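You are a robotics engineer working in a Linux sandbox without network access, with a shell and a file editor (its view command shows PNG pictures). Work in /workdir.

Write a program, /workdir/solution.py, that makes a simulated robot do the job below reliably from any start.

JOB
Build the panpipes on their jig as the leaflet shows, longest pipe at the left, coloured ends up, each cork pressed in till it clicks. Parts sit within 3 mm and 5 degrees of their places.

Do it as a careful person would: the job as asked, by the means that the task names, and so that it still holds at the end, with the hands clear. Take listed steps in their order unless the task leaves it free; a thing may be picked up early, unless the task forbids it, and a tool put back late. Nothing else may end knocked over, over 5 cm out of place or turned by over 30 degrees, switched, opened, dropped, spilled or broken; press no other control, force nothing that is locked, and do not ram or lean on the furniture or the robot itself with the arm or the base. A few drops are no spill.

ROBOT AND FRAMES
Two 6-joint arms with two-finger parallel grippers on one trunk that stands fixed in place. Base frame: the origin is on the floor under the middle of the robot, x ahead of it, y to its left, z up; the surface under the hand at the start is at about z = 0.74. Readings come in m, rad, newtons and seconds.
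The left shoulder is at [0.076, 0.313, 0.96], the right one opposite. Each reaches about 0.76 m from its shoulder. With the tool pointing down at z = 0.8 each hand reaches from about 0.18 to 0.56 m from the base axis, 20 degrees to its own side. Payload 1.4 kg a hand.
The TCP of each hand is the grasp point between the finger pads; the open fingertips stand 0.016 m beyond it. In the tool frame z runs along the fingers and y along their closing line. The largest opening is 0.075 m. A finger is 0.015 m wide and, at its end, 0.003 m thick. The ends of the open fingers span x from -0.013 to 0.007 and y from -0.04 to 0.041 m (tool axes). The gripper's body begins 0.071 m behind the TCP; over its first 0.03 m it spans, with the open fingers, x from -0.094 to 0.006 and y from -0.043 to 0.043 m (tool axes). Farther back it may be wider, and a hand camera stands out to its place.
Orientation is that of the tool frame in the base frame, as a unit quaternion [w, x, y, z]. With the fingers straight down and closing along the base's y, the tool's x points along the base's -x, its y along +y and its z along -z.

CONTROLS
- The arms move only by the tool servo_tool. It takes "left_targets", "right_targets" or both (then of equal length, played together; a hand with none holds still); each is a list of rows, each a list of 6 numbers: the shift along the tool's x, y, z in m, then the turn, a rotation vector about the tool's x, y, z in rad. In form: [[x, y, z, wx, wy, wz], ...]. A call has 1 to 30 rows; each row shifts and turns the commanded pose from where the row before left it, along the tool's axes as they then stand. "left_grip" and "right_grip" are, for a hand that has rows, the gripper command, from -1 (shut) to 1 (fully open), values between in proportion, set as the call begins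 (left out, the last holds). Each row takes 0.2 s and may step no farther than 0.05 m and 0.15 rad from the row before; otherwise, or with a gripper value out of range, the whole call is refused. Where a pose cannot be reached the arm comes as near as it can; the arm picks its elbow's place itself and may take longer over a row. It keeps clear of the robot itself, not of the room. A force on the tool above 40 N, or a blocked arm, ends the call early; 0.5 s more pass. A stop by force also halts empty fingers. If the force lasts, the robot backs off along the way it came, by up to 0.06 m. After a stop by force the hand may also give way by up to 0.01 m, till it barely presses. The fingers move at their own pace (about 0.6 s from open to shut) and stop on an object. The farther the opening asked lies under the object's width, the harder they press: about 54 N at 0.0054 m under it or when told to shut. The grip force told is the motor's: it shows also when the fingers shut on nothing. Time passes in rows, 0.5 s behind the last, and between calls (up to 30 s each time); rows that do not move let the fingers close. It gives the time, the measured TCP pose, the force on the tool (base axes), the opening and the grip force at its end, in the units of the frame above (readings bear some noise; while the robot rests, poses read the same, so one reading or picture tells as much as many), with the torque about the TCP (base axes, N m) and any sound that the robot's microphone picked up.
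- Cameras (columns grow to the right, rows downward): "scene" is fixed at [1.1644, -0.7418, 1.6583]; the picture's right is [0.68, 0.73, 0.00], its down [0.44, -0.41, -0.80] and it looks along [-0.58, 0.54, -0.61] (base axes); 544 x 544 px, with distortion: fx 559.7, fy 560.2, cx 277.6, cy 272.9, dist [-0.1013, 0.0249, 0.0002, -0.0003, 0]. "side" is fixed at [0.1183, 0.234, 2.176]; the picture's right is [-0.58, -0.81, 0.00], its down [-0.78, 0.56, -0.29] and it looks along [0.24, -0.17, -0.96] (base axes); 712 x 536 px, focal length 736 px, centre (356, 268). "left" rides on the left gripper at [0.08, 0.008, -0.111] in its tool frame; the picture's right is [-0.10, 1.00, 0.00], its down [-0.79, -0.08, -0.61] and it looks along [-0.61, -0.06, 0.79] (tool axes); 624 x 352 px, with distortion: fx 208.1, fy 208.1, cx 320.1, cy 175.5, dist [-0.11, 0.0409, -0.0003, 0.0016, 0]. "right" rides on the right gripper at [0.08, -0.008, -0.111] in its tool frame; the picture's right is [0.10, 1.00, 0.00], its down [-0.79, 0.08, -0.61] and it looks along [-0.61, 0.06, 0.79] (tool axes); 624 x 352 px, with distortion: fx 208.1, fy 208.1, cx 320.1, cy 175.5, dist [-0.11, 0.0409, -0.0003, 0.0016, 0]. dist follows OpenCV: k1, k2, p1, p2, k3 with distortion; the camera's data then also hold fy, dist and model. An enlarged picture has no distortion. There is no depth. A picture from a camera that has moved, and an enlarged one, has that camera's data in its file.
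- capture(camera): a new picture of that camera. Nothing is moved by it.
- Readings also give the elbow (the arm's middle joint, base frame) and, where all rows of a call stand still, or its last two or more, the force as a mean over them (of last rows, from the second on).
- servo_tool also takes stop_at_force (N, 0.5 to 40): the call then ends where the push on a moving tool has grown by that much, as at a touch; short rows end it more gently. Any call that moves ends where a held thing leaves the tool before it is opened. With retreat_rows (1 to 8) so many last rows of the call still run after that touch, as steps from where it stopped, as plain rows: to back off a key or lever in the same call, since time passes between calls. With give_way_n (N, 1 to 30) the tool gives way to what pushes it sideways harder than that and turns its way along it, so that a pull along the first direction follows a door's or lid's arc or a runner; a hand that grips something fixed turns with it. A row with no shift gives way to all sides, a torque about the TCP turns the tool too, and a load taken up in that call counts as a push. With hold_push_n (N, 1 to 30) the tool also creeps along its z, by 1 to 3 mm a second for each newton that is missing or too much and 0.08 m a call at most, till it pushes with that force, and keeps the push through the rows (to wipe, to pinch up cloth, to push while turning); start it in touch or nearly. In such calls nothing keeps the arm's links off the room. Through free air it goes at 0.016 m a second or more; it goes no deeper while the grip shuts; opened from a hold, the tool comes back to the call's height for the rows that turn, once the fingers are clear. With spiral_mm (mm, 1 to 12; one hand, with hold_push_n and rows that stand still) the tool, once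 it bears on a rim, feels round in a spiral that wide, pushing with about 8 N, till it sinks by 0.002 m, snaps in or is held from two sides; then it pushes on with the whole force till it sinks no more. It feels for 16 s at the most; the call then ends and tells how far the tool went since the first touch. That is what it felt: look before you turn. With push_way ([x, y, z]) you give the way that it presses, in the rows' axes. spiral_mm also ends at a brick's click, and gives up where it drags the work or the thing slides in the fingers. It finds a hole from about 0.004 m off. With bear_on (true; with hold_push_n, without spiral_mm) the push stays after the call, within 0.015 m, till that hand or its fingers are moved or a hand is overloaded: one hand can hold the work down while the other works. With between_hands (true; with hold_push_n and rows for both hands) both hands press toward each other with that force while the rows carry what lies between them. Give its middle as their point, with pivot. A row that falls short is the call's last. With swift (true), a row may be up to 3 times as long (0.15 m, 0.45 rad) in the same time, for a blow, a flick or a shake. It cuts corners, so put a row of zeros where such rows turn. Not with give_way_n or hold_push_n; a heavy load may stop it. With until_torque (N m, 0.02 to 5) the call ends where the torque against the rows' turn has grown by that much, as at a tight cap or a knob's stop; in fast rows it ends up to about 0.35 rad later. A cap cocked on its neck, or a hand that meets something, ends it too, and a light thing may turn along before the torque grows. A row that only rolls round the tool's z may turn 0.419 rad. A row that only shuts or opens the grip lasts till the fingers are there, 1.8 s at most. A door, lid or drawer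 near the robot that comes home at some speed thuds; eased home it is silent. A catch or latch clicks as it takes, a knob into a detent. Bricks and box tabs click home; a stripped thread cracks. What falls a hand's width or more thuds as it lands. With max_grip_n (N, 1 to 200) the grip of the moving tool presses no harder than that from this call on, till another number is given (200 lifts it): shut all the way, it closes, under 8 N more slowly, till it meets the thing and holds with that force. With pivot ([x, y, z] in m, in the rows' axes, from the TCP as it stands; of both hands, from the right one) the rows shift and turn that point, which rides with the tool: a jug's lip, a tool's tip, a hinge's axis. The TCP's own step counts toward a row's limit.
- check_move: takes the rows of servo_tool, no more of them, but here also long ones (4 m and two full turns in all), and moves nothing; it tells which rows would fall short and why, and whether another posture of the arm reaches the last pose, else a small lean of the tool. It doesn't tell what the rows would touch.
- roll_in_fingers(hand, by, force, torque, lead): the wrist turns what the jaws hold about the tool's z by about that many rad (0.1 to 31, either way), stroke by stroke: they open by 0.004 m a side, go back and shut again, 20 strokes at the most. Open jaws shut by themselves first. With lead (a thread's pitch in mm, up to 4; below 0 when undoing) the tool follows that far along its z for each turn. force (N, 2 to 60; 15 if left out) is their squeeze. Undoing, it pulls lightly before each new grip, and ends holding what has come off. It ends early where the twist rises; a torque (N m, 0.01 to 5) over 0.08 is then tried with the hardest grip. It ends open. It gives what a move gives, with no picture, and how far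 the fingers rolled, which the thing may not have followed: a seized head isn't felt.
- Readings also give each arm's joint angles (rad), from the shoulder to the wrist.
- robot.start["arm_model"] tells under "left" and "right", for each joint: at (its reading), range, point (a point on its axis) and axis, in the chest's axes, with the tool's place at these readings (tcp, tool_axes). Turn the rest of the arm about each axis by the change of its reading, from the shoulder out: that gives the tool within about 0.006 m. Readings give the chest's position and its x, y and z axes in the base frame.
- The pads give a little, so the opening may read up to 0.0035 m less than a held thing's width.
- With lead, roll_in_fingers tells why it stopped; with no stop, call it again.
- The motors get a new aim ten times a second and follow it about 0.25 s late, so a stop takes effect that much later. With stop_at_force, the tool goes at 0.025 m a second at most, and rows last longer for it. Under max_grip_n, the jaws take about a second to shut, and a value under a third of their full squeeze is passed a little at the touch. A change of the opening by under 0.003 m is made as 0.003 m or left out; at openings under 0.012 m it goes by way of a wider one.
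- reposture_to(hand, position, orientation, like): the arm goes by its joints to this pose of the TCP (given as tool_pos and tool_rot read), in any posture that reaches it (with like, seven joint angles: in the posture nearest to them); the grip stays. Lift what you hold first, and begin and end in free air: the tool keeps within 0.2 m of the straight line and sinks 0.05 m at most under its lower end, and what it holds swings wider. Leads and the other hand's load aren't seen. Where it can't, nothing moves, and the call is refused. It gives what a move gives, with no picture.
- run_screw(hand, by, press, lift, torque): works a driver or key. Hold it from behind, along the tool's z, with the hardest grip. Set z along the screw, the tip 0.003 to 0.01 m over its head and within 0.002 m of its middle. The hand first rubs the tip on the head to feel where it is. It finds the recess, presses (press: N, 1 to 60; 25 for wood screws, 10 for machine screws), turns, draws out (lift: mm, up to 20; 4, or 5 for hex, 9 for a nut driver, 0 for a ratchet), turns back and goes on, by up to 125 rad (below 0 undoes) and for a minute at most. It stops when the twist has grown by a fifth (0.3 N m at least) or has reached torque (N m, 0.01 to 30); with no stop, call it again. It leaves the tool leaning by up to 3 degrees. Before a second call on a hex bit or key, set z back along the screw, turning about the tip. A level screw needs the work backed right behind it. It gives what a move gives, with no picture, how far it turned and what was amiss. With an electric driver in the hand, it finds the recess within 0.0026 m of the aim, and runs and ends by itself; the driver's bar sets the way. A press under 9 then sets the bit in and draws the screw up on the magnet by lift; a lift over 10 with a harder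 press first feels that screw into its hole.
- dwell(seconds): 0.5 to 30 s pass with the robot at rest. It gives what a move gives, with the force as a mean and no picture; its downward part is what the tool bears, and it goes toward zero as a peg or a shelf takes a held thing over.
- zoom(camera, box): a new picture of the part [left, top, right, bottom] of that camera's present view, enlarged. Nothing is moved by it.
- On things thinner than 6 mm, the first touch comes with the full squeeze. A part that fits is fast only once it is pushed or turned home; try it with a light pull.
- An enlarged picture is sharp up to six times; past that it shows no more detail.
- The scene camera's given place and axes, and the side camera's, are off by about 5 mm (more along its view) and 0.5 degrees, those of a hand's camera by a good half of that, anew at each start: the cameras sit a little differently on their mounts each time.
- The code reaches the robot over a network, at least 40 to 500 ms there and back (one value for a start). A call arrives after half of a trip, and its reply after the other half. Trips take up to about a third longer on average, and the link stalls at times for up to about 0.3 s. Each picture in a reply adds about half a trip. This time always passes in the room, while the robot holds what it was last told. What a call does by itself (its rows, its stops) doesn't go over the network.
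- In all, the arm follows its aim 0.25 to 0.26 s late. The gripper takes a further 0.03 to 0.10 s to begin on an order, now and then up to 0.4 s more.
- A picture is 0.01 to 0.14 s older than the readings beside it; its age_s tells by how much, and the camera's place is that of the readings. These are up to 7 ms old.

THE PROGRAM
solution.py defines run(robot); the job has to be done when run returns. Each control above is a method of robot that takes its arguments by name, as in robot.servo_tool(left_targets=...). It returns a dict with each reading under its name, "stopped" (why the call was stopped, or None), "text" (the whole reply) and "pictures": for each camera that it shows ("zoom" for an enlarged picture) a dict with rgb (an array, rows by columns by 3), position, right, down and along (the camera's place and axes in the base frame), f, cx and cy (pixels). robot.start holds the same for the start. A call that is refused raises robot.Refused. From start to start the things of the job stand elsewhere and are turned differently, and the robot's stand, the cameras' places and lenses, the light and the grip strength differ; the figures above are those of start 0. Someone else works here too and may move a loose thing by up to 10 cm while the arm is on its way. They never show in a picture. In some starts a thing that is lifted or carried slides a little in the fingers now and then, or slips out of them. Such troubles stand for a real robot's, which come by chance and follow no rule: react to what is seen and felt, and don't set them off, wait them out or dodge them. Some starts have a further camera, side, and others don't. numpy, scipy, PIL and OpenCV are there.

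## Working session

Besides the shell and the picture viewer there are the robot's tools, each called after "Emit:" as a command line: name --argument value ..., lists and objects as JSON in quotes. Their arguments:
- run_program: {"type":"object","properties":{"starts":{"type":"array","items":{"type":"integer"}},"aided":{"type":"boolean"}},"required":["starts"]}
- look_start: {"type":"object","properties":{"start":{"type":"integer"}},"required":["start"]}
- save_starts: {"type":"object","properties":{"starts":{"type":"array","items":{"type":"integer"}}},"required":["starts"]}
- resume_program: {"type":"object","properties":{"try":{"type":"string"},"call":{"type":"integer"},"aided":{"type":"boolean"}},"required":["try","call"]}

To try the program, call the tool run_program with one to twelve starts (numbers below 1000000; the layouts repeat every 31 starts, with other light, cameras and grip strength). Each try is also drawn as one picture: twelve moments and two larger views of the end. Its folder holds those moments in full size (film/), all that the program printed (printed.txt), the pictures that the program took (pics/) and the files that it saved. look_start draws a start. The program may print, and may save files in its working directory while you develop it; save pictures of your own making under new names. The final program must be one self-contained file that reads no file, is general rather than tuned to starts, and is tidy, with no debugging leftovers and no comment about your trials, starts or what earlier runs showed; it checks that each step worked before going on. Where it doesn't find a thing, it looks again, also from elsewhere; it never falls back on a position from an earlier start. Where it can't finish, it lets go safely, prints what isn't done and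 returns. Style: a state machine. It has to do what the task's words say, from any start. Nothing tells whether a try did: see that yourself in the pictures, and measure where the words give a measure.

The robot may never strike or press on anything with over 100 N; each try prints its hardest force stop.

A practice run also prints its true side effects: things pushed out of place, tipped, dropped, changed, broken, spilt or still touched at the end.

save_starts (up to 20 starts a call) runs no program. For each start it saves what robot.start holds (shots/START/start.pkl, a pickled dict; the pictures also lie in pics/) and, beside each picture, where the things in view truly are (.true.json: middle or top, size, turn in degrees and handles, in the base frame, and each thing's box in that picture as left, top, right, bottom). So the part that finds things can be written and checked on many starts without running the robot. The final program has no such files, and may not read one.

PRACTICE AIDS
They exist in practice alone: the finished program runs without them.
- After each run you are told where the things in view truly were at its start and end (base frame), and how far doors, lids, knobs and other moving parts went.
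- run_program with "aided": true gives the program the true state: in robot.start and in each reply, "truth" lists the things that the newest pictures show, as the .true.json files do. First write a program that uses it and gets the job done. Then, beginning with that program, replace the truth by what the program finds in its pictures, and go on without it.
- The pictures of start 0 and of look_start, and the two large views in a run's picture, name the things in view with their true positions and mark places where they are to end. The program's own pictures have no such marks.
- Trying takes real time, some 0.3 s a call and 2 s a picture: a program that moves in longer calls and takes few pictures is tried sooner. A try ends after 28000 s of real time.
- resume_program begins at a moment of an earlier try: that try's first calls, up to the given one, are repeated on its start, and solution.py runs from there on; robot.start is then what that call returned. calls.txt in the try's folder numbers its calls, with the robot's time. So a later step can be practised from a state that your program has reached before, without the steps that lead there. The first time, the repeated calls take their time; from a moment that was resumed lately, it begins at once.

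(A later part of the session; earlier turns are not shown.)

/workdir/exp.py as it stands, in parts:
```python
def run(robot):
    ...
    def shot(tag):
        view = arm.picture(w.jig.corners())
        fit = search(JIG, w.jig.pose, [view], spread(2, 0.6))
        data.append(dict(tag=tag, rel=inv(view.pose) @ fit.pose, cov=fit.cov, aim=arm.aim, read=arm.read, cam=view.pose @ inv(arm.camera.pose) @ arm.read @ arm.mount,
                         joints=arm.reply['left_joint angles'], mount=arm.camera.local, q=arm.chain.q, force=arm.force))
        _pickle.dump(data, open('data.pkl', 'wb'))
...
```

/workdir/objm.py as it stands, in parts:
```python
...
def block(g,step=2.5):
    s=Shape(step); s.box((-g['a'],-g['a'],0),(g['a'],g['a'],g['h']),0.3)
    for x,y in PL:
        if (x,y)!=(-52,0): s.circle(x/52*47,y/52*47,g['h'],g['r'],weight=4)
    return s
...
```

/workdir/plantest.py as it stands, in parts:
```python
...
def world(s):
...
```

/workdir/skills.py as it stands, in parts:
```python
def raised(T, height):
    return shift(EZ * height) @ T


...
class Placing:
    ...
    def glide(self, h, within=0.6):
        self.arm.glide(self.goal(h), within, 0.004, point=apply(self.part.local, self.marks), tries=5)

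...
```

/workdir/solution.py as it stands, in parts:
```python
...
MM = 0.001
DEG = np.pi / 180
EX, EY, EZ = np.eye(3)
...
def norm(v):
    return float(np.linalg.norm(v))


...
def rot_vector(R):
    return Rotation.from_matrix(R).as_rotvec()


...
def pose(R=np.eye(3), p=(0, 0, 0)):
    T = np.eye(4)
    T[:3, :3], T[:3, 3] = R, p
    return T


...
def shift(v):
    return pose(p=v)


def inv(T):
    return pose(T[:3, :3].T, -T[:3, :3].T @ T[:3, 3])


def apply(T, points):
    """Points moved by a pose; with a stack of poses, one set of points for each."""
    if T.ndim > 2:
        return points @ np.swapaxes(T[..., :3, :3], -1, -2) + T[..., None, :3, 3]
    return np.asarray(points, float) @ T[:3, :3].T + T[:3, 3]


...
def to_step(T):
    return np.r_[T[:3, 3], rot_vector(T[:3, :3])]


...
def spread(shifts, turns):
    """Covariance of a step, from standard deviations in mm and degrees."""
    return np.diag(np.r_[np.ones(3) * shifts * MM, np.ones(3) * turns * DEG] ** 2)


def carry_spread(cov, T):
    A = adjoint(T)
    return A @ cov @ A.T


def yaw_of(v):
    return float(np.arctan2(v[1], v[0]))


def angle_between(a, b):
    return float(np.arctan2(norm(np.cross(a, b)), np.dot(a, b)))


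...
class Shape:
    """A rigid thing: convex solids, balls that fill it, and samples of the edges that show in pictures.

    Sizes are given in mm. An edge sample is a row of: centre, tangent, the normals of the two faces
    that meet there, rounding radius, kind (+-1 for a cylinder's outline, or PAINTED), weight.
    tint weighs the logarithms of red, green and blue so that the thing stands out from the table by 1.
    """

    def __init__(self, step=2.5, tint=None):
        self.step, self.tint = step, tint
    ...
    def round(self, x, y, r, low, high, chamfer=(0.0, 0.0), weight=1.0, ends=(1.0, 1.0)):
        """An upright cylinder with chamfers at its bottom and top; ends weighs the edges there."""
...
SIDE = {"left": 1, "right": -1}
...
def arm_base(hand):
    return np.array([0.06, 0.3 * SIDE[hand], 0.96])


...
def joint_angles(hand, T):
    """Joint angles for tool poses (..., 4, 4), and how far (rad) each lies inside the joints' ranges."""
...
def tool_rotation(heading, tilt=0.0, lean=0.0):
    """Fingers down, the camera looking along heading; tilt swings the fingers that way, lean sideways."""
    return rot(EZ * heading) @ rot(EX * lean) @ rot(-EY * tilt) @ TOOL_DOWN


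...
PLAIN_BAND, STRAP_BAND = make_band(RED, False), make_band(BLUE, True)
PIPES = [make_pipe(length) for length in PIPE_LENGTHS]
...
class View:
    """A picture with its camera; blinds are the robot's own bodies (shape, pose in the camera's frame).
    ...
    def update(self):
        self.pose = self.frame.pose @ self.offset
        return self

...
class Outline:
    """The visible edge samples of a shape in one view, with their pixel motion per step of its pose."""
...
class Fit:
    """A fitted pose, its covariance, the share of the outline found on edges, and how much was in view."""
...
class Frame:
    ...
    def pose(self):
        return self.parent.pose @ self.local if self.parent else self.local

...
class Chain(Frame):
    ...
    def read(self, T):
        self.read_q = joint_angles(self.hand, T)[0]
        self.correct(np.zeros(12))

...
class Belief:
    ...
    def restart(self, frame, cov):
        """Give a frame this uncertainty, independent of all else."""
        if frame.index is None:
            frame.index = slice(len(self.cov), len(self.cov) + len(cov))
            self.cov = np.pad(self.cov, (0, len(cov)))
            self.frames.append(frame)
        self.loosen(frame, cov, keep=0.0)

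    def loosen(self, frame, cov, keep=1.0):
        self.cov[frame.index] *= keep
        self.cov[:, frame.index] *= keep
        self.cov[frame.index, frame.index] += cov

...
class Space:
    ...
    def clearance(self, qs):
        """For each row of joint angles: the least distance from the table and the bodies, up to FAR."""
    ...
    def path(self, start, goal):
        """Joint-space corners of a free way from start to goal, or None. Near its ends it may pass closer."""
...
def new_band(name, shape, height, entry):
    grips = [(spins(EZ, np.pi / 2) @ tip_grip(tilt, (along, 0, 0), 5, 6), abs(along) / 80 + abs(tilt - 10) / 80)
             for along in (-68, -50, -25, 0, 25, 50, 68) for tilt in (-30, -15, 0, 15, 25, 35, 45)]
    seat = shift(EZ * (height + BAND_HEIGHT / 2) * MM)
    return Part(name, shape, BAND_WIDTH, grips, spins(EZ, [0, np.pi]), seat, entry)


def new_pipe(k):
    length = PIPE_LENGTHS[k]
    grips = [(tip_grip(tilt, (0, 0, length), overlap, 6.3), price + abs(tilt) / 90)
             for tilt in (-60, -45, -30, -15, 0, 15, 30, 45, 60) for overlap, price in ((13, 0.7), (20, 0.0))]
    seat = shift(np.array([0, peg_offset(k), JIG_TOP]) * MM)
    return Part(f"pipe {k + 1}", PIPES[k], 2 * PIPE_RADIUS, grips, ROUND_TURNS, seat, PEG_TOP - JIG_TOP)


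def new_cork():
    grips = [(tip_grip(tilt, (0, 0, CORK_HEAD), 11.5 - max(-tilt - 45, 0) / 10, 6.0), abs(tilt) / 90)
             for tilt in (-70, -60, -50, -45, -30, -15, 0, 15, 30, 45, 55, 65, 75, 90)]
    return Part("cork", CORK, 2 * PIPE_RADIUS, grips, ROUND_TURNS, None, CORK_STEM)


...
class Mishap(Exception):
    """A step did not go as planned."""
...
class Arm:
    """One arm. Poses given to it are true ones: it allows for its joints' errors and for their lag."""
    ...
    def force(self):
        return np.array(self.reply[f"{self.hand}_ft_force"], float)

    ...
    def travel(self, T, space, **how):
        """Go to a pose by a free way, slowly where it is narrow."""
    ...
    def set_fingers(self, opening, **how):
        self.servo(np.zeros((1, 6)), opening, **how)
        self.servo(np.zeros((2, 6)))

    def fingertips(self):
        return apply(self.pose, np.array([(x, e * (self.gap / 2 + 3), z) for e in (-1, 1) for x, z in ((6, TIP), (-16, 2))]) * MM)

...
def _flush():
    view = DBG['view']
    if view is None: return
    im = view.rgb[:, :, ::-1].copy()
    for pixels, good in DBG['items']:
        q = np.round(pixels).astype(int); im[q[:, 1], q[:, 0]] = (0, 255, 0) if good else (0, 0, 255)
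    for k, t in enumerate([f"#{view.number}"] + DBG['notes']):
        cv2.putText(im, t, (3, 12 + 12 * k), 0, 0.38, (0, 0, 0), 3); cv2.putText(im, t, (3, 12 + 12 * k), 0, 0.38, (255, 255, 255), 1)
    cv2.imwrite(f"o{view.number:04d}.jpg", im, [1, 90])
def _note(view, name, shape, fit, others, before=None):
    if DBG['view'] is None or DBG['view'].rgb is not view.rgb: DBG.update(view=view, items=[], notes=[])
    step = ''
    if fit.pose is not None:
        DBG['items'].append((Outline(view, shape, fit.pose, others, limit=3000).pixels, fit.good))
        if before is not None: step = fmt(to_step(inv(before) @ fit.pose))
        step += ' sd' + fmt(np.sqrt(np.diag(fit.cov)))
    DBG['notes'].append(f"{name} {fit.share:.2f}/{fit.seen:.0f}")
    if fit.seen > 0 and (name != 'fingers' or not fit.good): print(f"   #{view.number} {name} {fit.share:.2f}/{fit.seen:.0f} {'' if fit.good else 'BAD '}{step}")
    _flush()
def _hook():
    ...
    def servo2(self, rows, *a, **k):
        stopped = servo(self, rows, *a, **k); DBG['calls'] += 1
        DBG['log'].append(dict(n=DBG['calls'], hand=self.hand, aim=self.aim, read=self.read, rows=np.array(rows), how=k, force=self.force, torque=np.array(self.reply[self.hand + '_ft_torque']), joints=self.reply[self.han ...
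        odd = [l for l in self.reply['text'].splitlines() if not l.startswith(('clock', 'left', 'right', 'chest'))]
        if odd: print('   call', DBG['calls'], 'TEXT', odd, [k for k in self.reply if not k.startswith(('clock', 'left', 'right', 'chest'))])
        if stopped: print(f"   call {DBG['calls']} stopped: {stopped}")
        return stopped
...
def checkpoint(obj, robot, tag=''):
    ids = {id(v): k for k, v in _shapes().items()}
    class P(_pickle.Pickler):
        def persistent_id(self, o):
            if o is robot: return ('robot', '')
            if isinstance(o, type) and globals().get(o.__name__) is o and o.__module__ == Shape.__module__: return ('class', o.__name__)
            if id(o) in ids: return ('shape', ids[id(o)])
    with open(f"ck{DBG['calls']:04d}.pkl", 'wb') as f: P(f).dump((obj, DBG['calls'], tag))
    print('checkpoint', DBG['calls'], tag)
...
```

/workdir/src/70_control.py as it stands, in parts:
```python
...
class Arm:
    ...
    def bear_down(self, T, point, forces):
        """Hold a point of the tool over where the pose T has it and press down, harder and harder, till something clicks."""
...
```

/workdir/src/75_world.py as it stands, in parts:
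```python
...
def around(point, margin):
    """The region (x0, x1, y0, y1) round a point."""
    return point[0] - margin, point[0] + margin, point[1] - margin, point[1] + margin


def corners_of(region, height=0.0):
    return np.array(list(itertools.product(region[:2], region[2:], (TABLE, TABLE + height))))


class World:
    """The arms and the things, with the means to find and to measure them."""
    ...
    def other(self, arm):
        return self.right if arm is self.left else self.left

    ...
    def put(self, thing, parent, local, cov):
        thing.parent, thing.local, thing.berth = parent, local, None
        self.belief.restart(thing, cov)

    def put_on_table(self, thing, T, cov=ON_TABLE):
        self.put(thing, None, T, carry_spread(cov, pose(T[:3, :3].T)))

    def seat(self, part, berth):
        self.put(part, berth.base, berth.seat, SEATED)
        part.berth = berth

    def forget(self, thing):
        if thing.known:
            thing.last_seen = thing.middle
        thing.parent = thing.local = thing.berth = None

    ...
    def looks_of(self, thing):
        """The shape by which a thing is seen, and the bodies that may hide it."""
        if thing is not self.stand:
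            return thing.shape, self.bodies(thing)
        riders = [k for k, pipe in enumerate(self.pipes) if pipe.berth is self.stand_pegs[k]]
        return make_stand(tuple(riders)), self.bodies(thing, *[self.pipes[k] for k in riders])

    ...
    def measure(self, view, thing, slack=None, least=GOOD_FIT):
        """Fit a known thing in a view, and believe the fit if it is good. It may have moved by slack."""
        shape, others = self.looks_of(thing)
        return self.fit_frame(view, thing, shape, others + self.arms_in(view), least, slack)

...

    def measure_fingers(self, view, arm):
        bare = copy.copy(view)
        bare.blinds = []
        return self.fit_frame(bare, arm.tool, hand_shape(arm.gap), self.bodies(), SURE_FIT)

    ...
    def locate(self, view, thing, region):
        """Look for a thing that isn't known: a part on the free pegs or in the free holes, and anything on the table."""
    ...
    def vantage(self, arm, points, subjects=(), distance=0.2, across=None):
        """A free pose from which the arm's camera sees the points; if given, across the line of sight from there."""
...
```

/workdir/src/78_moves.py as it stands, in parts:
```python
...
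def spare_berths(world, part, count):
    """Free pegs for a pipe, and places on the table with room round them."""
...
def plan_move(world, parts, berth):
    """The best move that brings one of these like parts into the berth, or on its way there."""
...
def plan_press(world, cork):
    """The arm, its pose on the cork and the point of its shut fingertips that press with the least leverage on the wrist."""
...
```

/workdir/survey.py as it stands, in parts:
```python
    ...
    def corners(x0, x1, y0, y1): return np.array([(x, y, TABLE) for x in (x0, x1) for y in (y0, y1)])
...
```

View /workdir/v/hard.png

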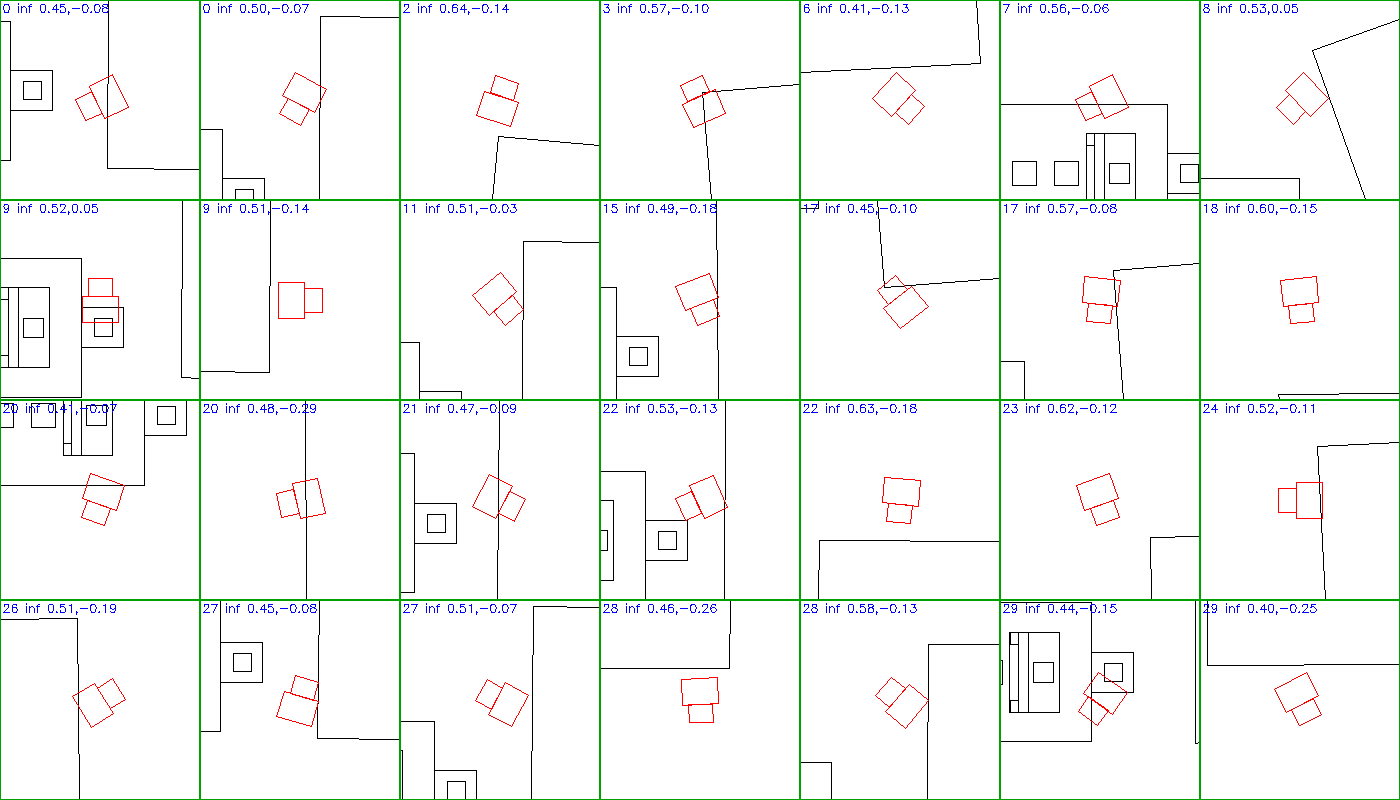

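```bash
cd /workdir && export OMP_NUM_THREADS=1 && cat > src/80_job.py <<'E'


# ---------------------------------------------------------------- the job

GRIP_FORCE, PRESS_FORCES = 30, np.arange(4.0, 35.0, 3.0)
JIG_ZONE, BACK_ZONE = (0.33, 0.64, -0.18, 0.32), (0.6, 0.95, -0.25, 0.38)
LEFT_ZONE, RIGHT_ZONE = (0.21, 0.76, 0.0, 0.54), (0.21, 0.76, -0.42, 0.1)
SEARCH_SPOTS = [(x, y) for x in (0.48, 0.32, 0.64) for y in (-0.12, 0.1, -0.32, 0.32)]
NUDGED = spread((1.5, 1.5, 0.3), (0.3, 0.3, 3))
RETRY_OFFSETS = np.array([(0, 0, 0), (0, 0, 0), (1, 0, 0), (-1, 0, 0), (0, 1, 0), (0, -1, 0)]) * MM
PLACE_TOLERANCE, TURN_TOLERANCE = 2.2 * MM, 3.5 * DEG
MOST_MISHAPS = 10


def in_hand(part, shifts, turns):
    """A covariance that is given in the tool's axes, for a part that is held."""
    return carry_spread(spread(shifts, turns), inv(part.local))


def misplacement(part, berth):
    """How far the ends of a part are from their places in a berth, and by what angle it leans."""
    poses = inv(berth.pose) @ part.pose @ part.turns
    ends = np.array([part.shape.low, part.shape.high]) * ((0, 0, 1) if len(part.turns) > 2 else (0, 1, 0))
    return np.linalg.norm(apply(poses, ends) - ends, axis=-1).max(1).min(), angle_between(poses[0, :3, 2], EZ)


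class Job:
    """The state machine. Each state is a method that returns the name of the next state, or None at the end."""

    def __init__(self, robot):
        self.world = w = World(robot)
        self.refused = robot.Refused
        self.steps = [([part], w.homes[part]) for part in [w.plain] + w.pipes[3::-1] + w.pipes[4:] + [w.strap]]
        self.steps += [(w.corks, mouth) for mouth in w.mouths]
        self.state, self.mishaps, self.trouble = "survey", 0, None
        self.move = self.seat = self.sought = None

    def advance(self):
        try:
            self.state = getattr(self, self.state)()
        except (Mishap, self.refused) as trouble:
            self.mishaps, self.trouble = self.mishaps + 1, str(trouble)
            self.state = None if self.state == "finish" else "recover" if self.mishaps < MOST_MISHAPS else "finish"

    def open_steps(self):
        return [(parts, berth) for parts, berth in self.steps if not any(part.berth is berth for part in parts)]

    def undone(self):
        w = self.world
        return ([f"{parts[0].name} is not on the {berth.base.name}" for parts, berth in self.open_steps()]
                + [f"the cork in {cork.parent.name} has not clicked" for cork in w.corks if cork.placed and not cork.clicked])

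    # ------------------------------------------------------------ looking

    def park(self, arm):
        side = SIDE[arm.hand]
        T = pose(tool_rotation(side * 20 * DEG, 15 * DEG), (0.25, 0.42 * side, 1.03))
        if norm(arm.pose[:3, 3] - T[:3, 3]) > 0.03:
            arm.travel(T, self.world.space(arm))

    def look_at(self, points, subjects=(), distance=0.22, arm=None):
        """Take a picture of the points from a new place, with the nearer arm."""
        w = self.world
        arm = arm or min((a for a in w.arms if not a.load), key=lambda a: norm(arm_base(a.hand) - points.mean(0)))
        if not w.other(arm).load:
            self.park(w.other(arm))
        arm.travel(w.vantage(arm, points, subjects, distance), w.space(arm))
        view = arm.picture(points, 0.03)
        w.measure_all(view, (w.jig, w.stand, w.block))
        return view

    def survey(self):
        """Look over the table from above with both hands' cameras."""
        w = self.world
        for arm in w.arms:
            side = SIDE[arm.hand]
            arm.travel(pose(tool_rotation(-12 * side * DEG, 25 * DEG), (0.27, 0.04 + 0.2 * side, 1.08)), w.space(arm))
        for arm in w.arms:
            w.measure_fingers(arm.picture(arm.fingertips(), 0.03), arm)
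        for arm, zone, things in ((w.left, JIG_ZONE, [w.jig]), (w.right, JIG_ZONE, [w.jig]),
                                  (w.left, LEFT_ZONE, [w.stand, w.plain, w.strap]), (w.right, RIGHT_ZONE, [w.block, w.plain, w.strap]),
                                  (w.left, BACK_ZONE, [w.leaflet]), (w.right, BACK_ZONE, [w.leaflet])):
            view = arm.picture(corners_of(zone, 0.25 * (zone is BACK_ZONE)))
            for thing in things:
                w.measure(view, thing) if thing.known else w.find(view, thing, zone)
        return "choose"

    def count_corks(self):
        """Look round the block for the corks, from up to three sides."""
        w = self.world
        region = around(w.block.middle, 0.14)
        for turn in range(3):
            view = self.look_at(corners_of(region), w.corks, 0.26) if turn else w.right.picture(corners_of(region))
            w.measure_all(view, [w.block] + w.corks)
            if all(cork.known or w.locate(view, cork, region) for cork in w.corks):
                break
        return "choose"

    def search(self):
        """Look for a thing where it was last seen, then all over the table."""
        w, thing = self.world, self.sought
        spots = ([thing.last_seen[:2]] * 2 if thing.last_seen is not None else []) + SEARCH_SPOTS * 2
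        for spot in spots:
            region = around(spot, 0.13)
            if w.locate(self.look_at(corners_of(region), distance=0.28), thing, region):
                return "choose"
        self.trouble = f"the {thing.name} is not to be found"
        return "finish"

    def choose(self):
        """Decide what comes next."""
        w = self.world
        self.sought = next((t for t in (w.jig, w.stand, w.block, w.plain, w.strap) if not t.known), None)
        if self.sought:
            return "search"
        if self.move is None:
            self.move = NO_MOVE
            return "count_corks"
        if not self.open_steps():
            return "inspect" if all(cork.clicked for cork in w.corks) else "press"
        parts, berth = self.open_steps()[0]
        loose = [part for part in parts if part.known and not part.placed]
        self.move = plan_move(w, loose, berth) if loose else NO_MOVE
        if self.move.arm:
            return "approach"
        self.sought = next((part for part in parts if not part.known), None)
        if self.sought:
            return "search"
        raise Mishap(f"no hand can take the {parts[0].name}")

    # ------------------------------------------------------------ taking a part

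    def approach(self):
        """Bring the open fingers over the part, and make sure that it is still there."""
        w = self.world
        _, arm, part, hold, width, _ = self.move
        opening, expected = width + PICK_PLAY, part.pose
        self.park(w.other(arm))
        arm.travel(raised(part.pose @ hold, 0.04), w.space(arm, max(opening, arm.gap)), opening=opening, max_grip_n=200)
        for height in (0.02, 0.007):
            view = arm.picture(np.vstack([part.corners(), arm.fingertips()]), 0.02)
            w.measure_fingers(view, arm)
            w.measure_all(view, [part.parent] if part.parent else (w.jig, w.stand, w.block))
            if not w.measure(view, part, None if part.parent else carry_spread(NUDGED, pose(part.pose[:3, :3].T))):
                w.forget(part.parent if part.parent and not w.measure(view, part.parent) else part)
                self.sought = part
                return "search" if part.local is None else "choose"
            if not np.isfinite(w.space(arm, opening - 2, [part], alone=True).cost(part.pose @ hold, PICK_RISES, least=0)):
                raise Mishap(f"the fingers have no room at the {part.name}")
            arm.glide(raised(part.pose @ hold, height), 1.0, 0.006)
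        return "grasp"

    def grasp(self):
        """Shut the fingers on the part and lift it."""
        w = self.world
        _, arm, part, hold, width, _ = self.move
        arm.glide(part.pose @ hold, 1.0, 0.004)
        arm.set_fingers(0, max_grip_n=GRIP_FORCE)
        if abs(arm.gap - (width - 1)) > 2.5:
            raise Mishap(f"the fingers did not close on the {part.name}")
        rise = (part.berth.rises if part.berth else PICK_RISES)[-1]
        w.put(part, arm.tool, inv(arm.pose) @ part.pose, np.eye(6))
        w.belief.restart(part, in_hand(part, (0.8, 0.6, 0.8), (0.7, 1.5, 1.0)))
        arm.load, start = part, arm.pose
        for share in (0.35, 1.0):
            arm.glide(raised(start, share * rise), stride=0.006, tries=1)
        self.check_hold()
        return "carry"

    def check_hold(self):
        """Make sure that the part is still between the fingers, and see how it sits there."""
        w = self.world
        _, arm, part, _, width, _ = self.move
        if arm.gap < width - 4 or arm.gap < 1:
            raise Mishap(f"the {part.name} has slipped out of the fingers")
        view = arm.picture(np.vstack([part.corners(), arm.fingertips()]))
        w.measure_fingers(view, arm)
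        if not any(w.measure(view, part, in_hand(part, np.array((3, 0.4, 3)) * size, np.array((1, 4, 1)) * size)) for size in (1, 3)):
            raise Mishap(f"the {part.name} is not seen in the fingers")

    # ------------------------------------------------------------ putting it in

    def seat_pose(self, height=0.0):
        berth = self.move.berth
        return raised(berth.pose @ self.seat, height)

    def tool_goal(self, height, offset=np.zeros(3)):
        return shift(offset) @ self.seat_pose(height) @ inv(self.move.part.local)

    def marks(self, passage):
        """A gate's marks in the part's own frame."""
        return apply(inv(self.seat), passage.marks)

    def zone(self, passage):
        """The points round a gate that have to be seen."""
        centres = apply(raised(self.move.berth.pose, passage.height), passage.marks)
        return (centres[:, None] + list(itertools.product((-0.012, 0.012), repeat=3))).reshape(-1, 3)

    def carry(self):
        """Take the part to above its berth, and let the other hand's camera watch."""
        w = self.world
        _, arm, part, _, width, berth = self.move
        space = w.space(arm, width + RELEASE_PLAY, alone=True)
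        costs = space.cost(berth.pose @ part.turns @ inv(part.local), berth.rises, least=-0.001)
        if not np.isfinite(costs.min()):
            return "set_aside"
        self.seat = part.turns[costs.argmin()]
        self.park(w.other(arm))
        arm.travel(self.tool_goal(berth.entry + 0.014), w.space(arm))
        self.check_hold()
        if berth.gates:
            watcher = w.other(arm)
            points = np.vstack([self.zone(passage) for passage in berth.gates])
            watcher.travel(w.vantage(watcher, points, [part, berth.base, w.jig], 0.2, arm.camera.pose[:3, 3]), w.space(watcher))
        return "insert"

    def set_aside(self):
        """The part sits badly in the fingers: find a spare berth for it, to take it anew."""
        w = self.world
        _, arm, part, _, width, _ = self.move
        space = w.space(arm, width + RELEASE_PLAY, alone=True)
        berths = spare_berths(w, part, 150)
        costs = [space.cost(berth.pose @ part.turns @ inv(part.local), berth.rises).min() for berth in berths]
        if not np.isfinite(min(costs)):
            raise Mishap(f"there is no place to put the {part.name} down")
        self.move = self.move._replace(berth=berths[np.argmin(costs)])
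        return "carry"

    def watch(self, passage):
        """Measure the part against its berth with both cameras."""
        w = self.world
        _, arm, part, _, _, berth = self.move
        w.belief.loosen(part, in_hand(part, 0.1, 0.1))
        seen = False
        for eye in (arm, w.other(arm)):
            points = np.vstack([self.zone(passage), part.corners()]) if eye is arm else self.zone(passage)
            view = eye.picture(points, 0.015 if part in w.corks else 0.03)
            w.measure_all(view, w.landmarks(berth))
            seen |= w.measure(view, part, in_hand(part, (2, 0.3, 2), (0.7, 3, 0.7)) if eye is arm else None)
        if not seen:
            raise Mishap(f"the {part.name} is not seen over its place")

    def height_at(self, passage):
        """How far the highest of a gate's marks is above its place in the seat."""
        marks = self.marks(passage)
        return (apply(self.move.part.pose, marks) - apply(self.seat_pose(), marks))[:, 2].max()

    def pass_gate(self, passage, stop):
        """Line the part up above a gate and lower it through; where it rests on the rim, lift it and try anew."""
        arm, part = self.move.arm, self.move.part
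        for offset in RETRY_OFFSETS + passage.offset:
            for above in (0.006, 0.0025):
                points = apply(part.local, self.marks(passage))
                arm.glide(self.tool_goal(passage.height + above, offset), 0.9, 0.004, points, tries=2)
                self.watch(passage) if above > 0.003 else None
            for below in (0.001, 0.004):
                arm.line(self.tool_goal(max(passage.height - below, stop), offset), 0.002, points.mean(0))
            self.watch(passage)
            if self.height_at(passage) < passage.height - 0.0018:
                return
        raise Mishap(f"the {part.name} does not go in")

    def insert(self):
        """Lower the part through its gates, down to its seat."""
        w = self.world
        _, arm, part, _, _, berth = self.move
        stop = 0.0015 if part in w.corks and berth.final else -0.0012
        if not berth.gates:
            arm.glide(self.tool_goal(0.006), 1.5, 0.004)
            arm.line(self.tool_goal(stop), 0.002)
            return "release"
        self.watch(berth.gates[0])
        for passage in berth.gates:
            self.pass_gate(passage, stop)
        while self.height_at(passage) > stop + 0.002:
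            height = max(self.height_at(passage) - 0.01, stop)
            arm.line(self.tool_goal(height), 0.003, apply(part.local, self.marks(passage)).mean(0))
            if self.height_at(passage) > height + 0.0035:
                raise Mishap(f"the {part.name} sticks on its way down")
            if height == stop:
                break
        return "release"

    def release(self):
        """Let go, draw the hand out upward, and look whether the part sits where it should."""
        w = self.world
        _, arm, part, _, width, berth = self.move
        arm.set_fingers(width + RELEASE_PLAY, max_grip_n=200)
        arm.load = None
        if berth.base:
            w.seat(part, berth)
        else:
            w.put_on_table(part, berth.seat, spread((2, 2, 0.15), (0.08, 0.08, 3)))
        arm.glide(raised(arm.pose, 0.035), stride=0.006, tries=1)
        if not berth.base:
            return "choose"
        views = [eye.picture(part.corners(), 0.02) for eye in (arm, w.other(arm))]
        if not self.verify(part, views) and not self.verify(part, [self.look_at(part.corners(), [part])]):
            w.forget(part)
            raise Mishap(f"the {part.name} is not seen in its place")
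        if part.berth is None:
            raise Mishap(f"the {part.name} does not sit right")
        self.mishaps = 0 if berth.final else self.mishaps
        return "choose"

    def verify(self, part, views):
        """Measure a part in its berth; if it is out of place there, it loses the berth. Tells whether it was seen."""
        w, seen = self.world, False
        for view in views:
            w.measure_all(view, [thing for thing in w.landmarks(part.berth) if thing is not part])
            seen |= w.measure(view, part, spread((1, 1, 3), (1, 1, 0.5)))
        distance, angle = misplacement(part, part.berth)
        if seen and (distance > PLACE_TOLERANCE + 0.003 * (part in w.corks and not part.clicked) or angle > TURN_TOLERANCE):
            part.berth = None
        return seen

    # ------------------------------------------------------------ finishing

    def press(self):
        """Press a cork home with the shut fingertips, till it clicks."""
        w = self.world
        cork = min((cork for cork in w.corks if not cork.clicked), key=lambda cork: w.mouths.index(cork.berth))
        cost, arm, hold, point = plan_press(w, cork)
        if not np.isfinite(cost):
            raise Mishap("no hand can press the cork")
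        self.park(w.other(arm))
        arm.travel(raised(cork.pose @ hold, 0.015), w.space(arm), opening=0, max_grip_n=200)
        view = arm.picture(np.vstack([cork.corners(), cork.parent.corners()]), 0.02)
        w.measure_fingers(view, arm)
        w.measure_all(view, w.landmarks(cork.berth))
        arm.glide(raised(cork.pose @ hold, 0.004), 1.0, 0.004, [point])
        cork.clicked = arm.bear_down(cork.pose @ hold, point, PRESS_FORCES)
        arm.glide(raised(cork.pose @ hold, 0.015), tries=1)
        if not cork.clicked:
            raise Mishap(f"the cork in {cork.parent.name} does not click")
        self.mishaps = 0
        return "choose"

    def inspect(self):
        """Look over the finished panpipes with each camera."""
        w = self.world
        points = np.vstack([part.corners() for part in w.parts])
        for arm in w.arms:
            view = self.look_at(points, w.parts, 0.25, arm)
            for part in w.parts:
                if part.placed:
                    self.verify(part, [view])
        if self.open_steps():
            raise Mishap("a part is out of place")
        return "finish"

    def recover(self):
        """Draw back upward, and go on from what the fingers still hold."""
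        w = self.world
        arm, part = self.move.arm if self.move else None, self.move.part if self.move else None
        if arm and arm.load and (arm.gap < self.move.width - 4 or arm.gap < 1):
            w.forget(part)
            arm.load = None
        if arm and not arm.load and self.move.width and arm.gap < self.move.width + 3:
            arm.set_fingers(self.move.width + PICK_PLAY, max_grip_n=200)
        for each in w.arms:
            for _ in range(8):
                if w.space(each).clearance(each.chain.q[None])[0] > 0.01:
                    break
                each.glide(raised(each.pose, 0.02), stride=0.005, tries=1)
        if arm and arm.load:
            return "carry"
        if part and part.known and not part.placed and not w.measure(self.look_at(part.corners(), [part]), part, NUDGED):
            w.forget(part)
        return "choose"

    def finish(self):
        """Put down what is still held, and take the hands away."""
        for arm in self.world.arms:
            self.park(arm)
        return None
E
cat > src/90_run.py <<'E'


def run(robot):
    job = Job(robot)
    while job.state:
        job.advance()
    undone = job.undone()
    print(f"Not finished ({job.trouble}): " + "; ".join(undone) if undone else "The panpipes are built.")
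E
python3 - <<'E'
def sub(f,a,b,n=1):
    s=open(f).read(); assert a in s,(f,a); open(f,'w').write(s.replace(a,b,n))
sub('src/75_world.py','    def measure_fingers(','''    def measure_all(self, view, things):
        for thing in things:
            if thing.known:
                self.measure(view, thing)

    def landmarks(self, berth):
        """The things that show where a berth is."""
        if berth.base in (self.stand, self.block):
            return [berth.base]
        near = [part for part in self.pipes + self.corks if part.placed and norm((part.middle - berth.pose[:3, 3])[:2]) < 0.03]
        return [self.jig] + ([pipe for pipe in self.pipes if pipe.placed] if berth is self.homes[self.strap] else near)

    def measure_fingers(''')
E
cat > debug.py <<'E'


# ================= development hooks (not part of the final program)
import time as _time, pickle as _pickle, os as _os, builtins as _b, traceback as _tb
np.set_printoptions(precision=2, suppress=True, linewidth=200)
DBG = dict(n=0, view=None, items=[], notes=[], calls=0, t0=_time.time(), log=[], events=[])
_log = open('log.txt', 'w')
def print(*a):
    _log.write(' '.join(str(x) for x in a) + '\n'); _log.flush()
def mm(v): return np.round(np.asarray(v) * 1000, 1)
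def fmt(step): return '[' + ' '.join(f'{v:.1f}' for v in np.r_[step[:3] / MM, step[3:] / DEG]) + ']'
def desc(T): return f"h{yaw_of(np.cross(T[:3,1],EZ))/DEG:.0f}/t{np.arccos(np.clip(-T[2,2],-1,1))/DEG:.0f}"
def _flush():
    view = DBG['view']
    if view is None: return
    im = view.rgb[:, :, ::-1].copy()
    for pixels, good in DBG['items']:
        q = np.round(pixels).astype(int); im[q[:, 1], q[:, 0]] = (0, 255, 0) if good else (0, 0, 255)
    for k, t in enumerate([f"#{view.number}"] + DBG['notes']):
        cv2.putText(im, t, (3, 12 + 12 * k), 0, 0.38, (0, 0, 0), 3); cv2.putText(im, t, (3, 12 + 12 * k), 0, 0.38, (255, 255, 255), 1)
    cv2.imwrite(f"o{view.number:04d}.jpg", im, [1, 85])
def _note(view, name, shape, fit, good, others, before=None):
    if DBG['view'] is None or DBG['view'].rgb is not view.rgb: DBG.update(view=view, items=[], notes=[])
    if fit is None or fit.seen == 0: return
    DBG['items'].append((Outline(view, shape, fit.pose, others, limit=3000).pixels, good))
    step = fmt(to_step(inv(before) @ fit.pose)) if before is not None else ''
    step += ' sd' + fmt(np.sqrt(np.diag(fit.cov)))
    DBG['notes'].append(f"{name} {fit.share:.2f}/{fit.seen:.0f}")
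    if name != 'fingers' or not good: print(f"   #{view.number} {name} {fit.share:.2f}/{fit.seen:.0f} {'' if good else 'BAD '}{step}")
    _flush()
def _hook():
    picture, fit_frame, find, servo, reaches, advance, line, watch = Arm.picture, World.fit_frame, World.find, Arm.servo, Fit.reaches, Job.advance, Arm.line, Job.watch
    def reaches2(self, *a): DBG['fit'] = self; return reaches(self, *a)
    def picture2(self, *a, **k):
        view = picture(self, *a, **k); DBG['calls'] += 1; view.number = DBG['calls']; return view
    def fit_frame2(self, view, frame, shape, others, *a, **k):
        frozen = copy.copy(view.update()); before = frame.pose
        good = fit_frame(self, view, frame, shape, others, *a, **k)
        _note(frozen, getattr(frame, 'name', 'fingers'), shape, DBG['fit'], good, others, before); return good
    def find2(self, view, thing, *a, **k):
        frozen = copy.copy(view.update()); shape, others = self.looks_of(thing); t = _time.time()
        good = find(self, view, thing, *a, **k)
        _note(frozen, 'find ' + thing.name, shape, DBG['fit'], good, others)
        if good: print('      at', mm(thing.middle), f'yaw {yaw_of(thing.pose[:3, 2 if thing in self.corks + self.pipes else 0]) / DEG:.0f} {_time.time() - t:.1f}s')
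        return good
    def servo2(self, aims, *a, **k):
        before = self.reply
        try: servo(self, aims, *a, **k)
        finally:
            if self.reply is not before:
                DBG['calls'] += 1
                DBG['log'].append(dict(n=DBG['calls'], hand=self.hand, aim=self.aim, read=self.read, rows=len(aims), how=k, force=self.force, torque=np.array(self.reply[self.hand + '_ft_torque']), joints=self.reply[self.hand + '_joint angles'], gap=self.gap, clock=self.reply['clock'], true=self.pose, stopped=self.reply['stopped'], lead=self.lead.copy(), state=DBG['job'].state))
                odd = [l for l in self.reply['text'].splitlines() if not l.startswith(('clock', 'left', 'right', 'chest'))]
                if odd: print('   call', DBG['calls'], 'TEXT', odd, {k: v for k, v in self.reply.items() if not k.startswith(('clock', 'left', 'right', 'chest', 'text', 'pictures'))})
                job = DBG['job']
                if job.state == 'press' and self.force[2] > 2: print('     press', DBG['calls'], 'at', mm(self.pose[:3, 3]), 'force', self.force, 'lag', (joint_angles(self.hand, self.aim)[0] - self.chain.read_q) / DEG)
    def line2(self, T, stride=0.008, point=(0, 0, 0), **k):
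        line(self, T, stride, point, **k); job = DBG['job']
        if job.state in ('insert', 'grasp', 'approach', 'press'):
            h = f"h={(T @ job.move.part.local)[2, 3] / MM - job.seat_pose()[2, 3] / MM:.1f}" if job.state == 'insert' else ''
            print('    ', DBG['calls'], 'line', h, 'err', mm(apply(self.pose, point) - apply(T, point)), 'turn', rot_vector(self.pose[:3, :3] @ T[:3, :3].T) / DEG, 'F', self.force, 'gap', self.gap)
    def watch2(self, passage):
        watch(self, passage); m = self.marks(passage)
        print(f'  gate {passage.height / MM:.0f}: part vs seat', mm(apply(self.move.part.pose, m) - apply(self.seat_pose(), m)).ravel(), 'turn', rot_vector(self.move.part.pose[:3, :3] @ self.seat_pose()[:3, :3].T) / DEG)
    def advance2(self):
        DBG['job'] = self; state, mishaps = self.state, self.mishaps
        if state in ('choose', 'carry', 'insert', 'press', 'recover'): checkpoint(self)
        print(f"== {state} (call {DBG['calls']}, {_time.time() - DBG['t0']:.0f}s)")
        advance(self)
        if self.mishaps > mishaps: print('!! MISHAP', self.trouble); DBG['events'].append(f"{DBG['calls']} {state}: {self.trouble[:90]}")
        if self.state == 'search': DBG['events'].append(f"{DBG['calls']} search {self.sought.name}")
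        if self.state == 'approach':
            m = self.move; print(f"## {m.part.name} at {mm(m.part.middle)} cost {m.cost:.1f} {m.arm.hand} w{m.width:.0f} {desc(m.part.pose @ m.hold)} -> {m.berth.base.name if m.berth.base else 'table'} {mm(m.berth.pose[:3, 3])} {'' if m.berth.final else 'DETOUR'}")
        if state == 'carry' and self.state == 'insert': print('   holding', desc(self.move.arm.pose), 'watcher at', mm(self.world.other(self.move.arm).camera.pose[:3, 3]))
        if state == 'release' and self.move.part.berth: print('   sits', mm(misplacement(self.move.part, self.move.part.berth)[0]))
        if globals().get('STOP') and STOP(self): checkpoint(self); self.state = None
    Arm.picture, World.fit_frame, World.find, Arm.servo, Fit.reaches, Job.advance, Arm.line, Job.watch = picture2, fit_frame2, find2, servo2, reaches2, advance2, line2, watch2
_hook()
def _named():
    named = {k: v for k, v in globals().items() if isinstance(v, Shape) or isinstance(v, type) and v.__module__ == Shape.__module__ or k in ('Move', 'Gate')}
    named.update({f'pipe{k}': v for k, v in enumerate(PIPES)})
    return named
def checkpoint(job):
    ids = {id(v): k for k, v in _named().items()}; robot = job.world.left.robot
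    class P(_pickle.Pickler):
        def persistent_id(self, o):
            if o is robot: return 'robot'
            if o is job.refused: return 'refused'
            if isinstance(o, View): return 'lens' + ('left' if o is job.world.left.lens else 'right')
            if isinstance(o, dict) and 'pictures' in o and o['pictures']: return ('reply', {k: v for k, v in o.items() if k != 'pictures'})
            if isinstance(o, Grips): return 'grips'
            return ids.get(id(o))
    with open(f"ck{DBG['calls']:04d}.pkl", 'wb') as f: P(f).dump((job, DBG['calls']))
    if not _os.path.exists('lens.pkl'): _pickle.dump({'lens' + a.hand: {k: v for k, v in vars(a.lens).items() if k != 'rgb'} for a in job.world.arms}, open('lens.pkl', 'wb'))
RESTORE
_run = run
def run(robot):
    try:
        if globals().get('RESUME'):
            job = restore(RESUME, robot)
            while job.state: job.advance()
            print(job.trouble, job.undone())
        else: _run(robot)
    except Exception: print(_tb.format_exc()); _b.print(_tb.format_exc()[-600:])
    finally:
        _pickle.dump(DBG['log'], open('log.pkl', 'wb'))
        _b.print(f"calls {DBG['calls']} real {_time.time() - DBG['t0']:.0f}s cpu {_time.process_time():.0f}s open {len(DBG['job'].open_steps())} clicked {sum(c.clicked for c in DBG['job'].world.corks)}", *DBG['events'][:14], sep='\n')
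E
cat > restore.py <<'E'
def restore(path, robot):
    import pickle, os
    named = {k: v for k, v in globals().items() if isinstance(v, (Shape, type))}
    named.update({f'pipe{k}': v for k, v in enumerate(PIPES)}); named.update(robot=robot, refused=getattr(robot, 'Refused', KeyError), grips=None)
    for k, v in pickle.load(open(os.path.dirname(path) + '/lens.pkl', 'rb')).items(): named[k] = View.__new__(View); vars(named[k]).update(v)
    class U(pickle.Unpickler):
        def persistent_load(self, k): return k[1] if isinstance(k, tuple) else named[k]
    job, calls = U(open(path, 'rb')).load(); w = job.world
    if 'DBG' in globals(): DBG['calls'] = calls
    for part, fresh in zip(w.parts, [new_band('', PLAIN_BAND)] + [new_pipe(k) for k in range(8)] + [new_band('', STRAP_BAND)] + [new_cork()] * 8): part.grips = fresh.grips
    return job
E
cat > build.sh <<'E'
#!/bin/bash
# usage: build.sh            -> final program
#        build.sh dev [line] -> with hooks, and an extra line such as STOP=... or RESUME=...
cd /workdir; cat src/[0-9]*.py > solution.py
if [ "$1" = dev ]; then sed -e '/^RESTORE$/{r restore.py' -e 'd}' debug.py >> solution.py; echo "$2" >> solution.py; fi
python3 -m py_compile solution.py && python3 -m pyflakes solution.py 2>/dev/null
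true
E
echo "exec(open('/workdir/restore.py').read())" >> dev.py
./build.sh dev 'STOP=lambda job: job.state=="approach"'; mkdir -p old/dev1; mv survey.py skills.py exp.py exp_cork.py old/dev1/
```

```text
(no output)
```

```bash
cd /workdir && ls src && tail -3 solution.py && python3 -m py_compile solution.py && echo ok
```

```text
10_math.py
20_shape.py
25_arm.py
30_things.py
40_vision.py
50_belief.py
60_planning.py
70_control.py
75_world.py
78_moves.py
80_job.py
90_run.py
        _pickle.dump(DBG['log'], open('log.pkl', 'wb'))
        _b.print(f"calls {DBG['calls']} real {_time.time() - DBG['t0']:.0f}s cpu {_time.process_time():.0f}s open {len(DBG['job'].open_steps())} clicked {sum(c.clicked for c in DBG['job'].world.corks)}", *DBG['events'][:14], sep='\n')
STOP=lambda job: job.state=="approach"
ok
```

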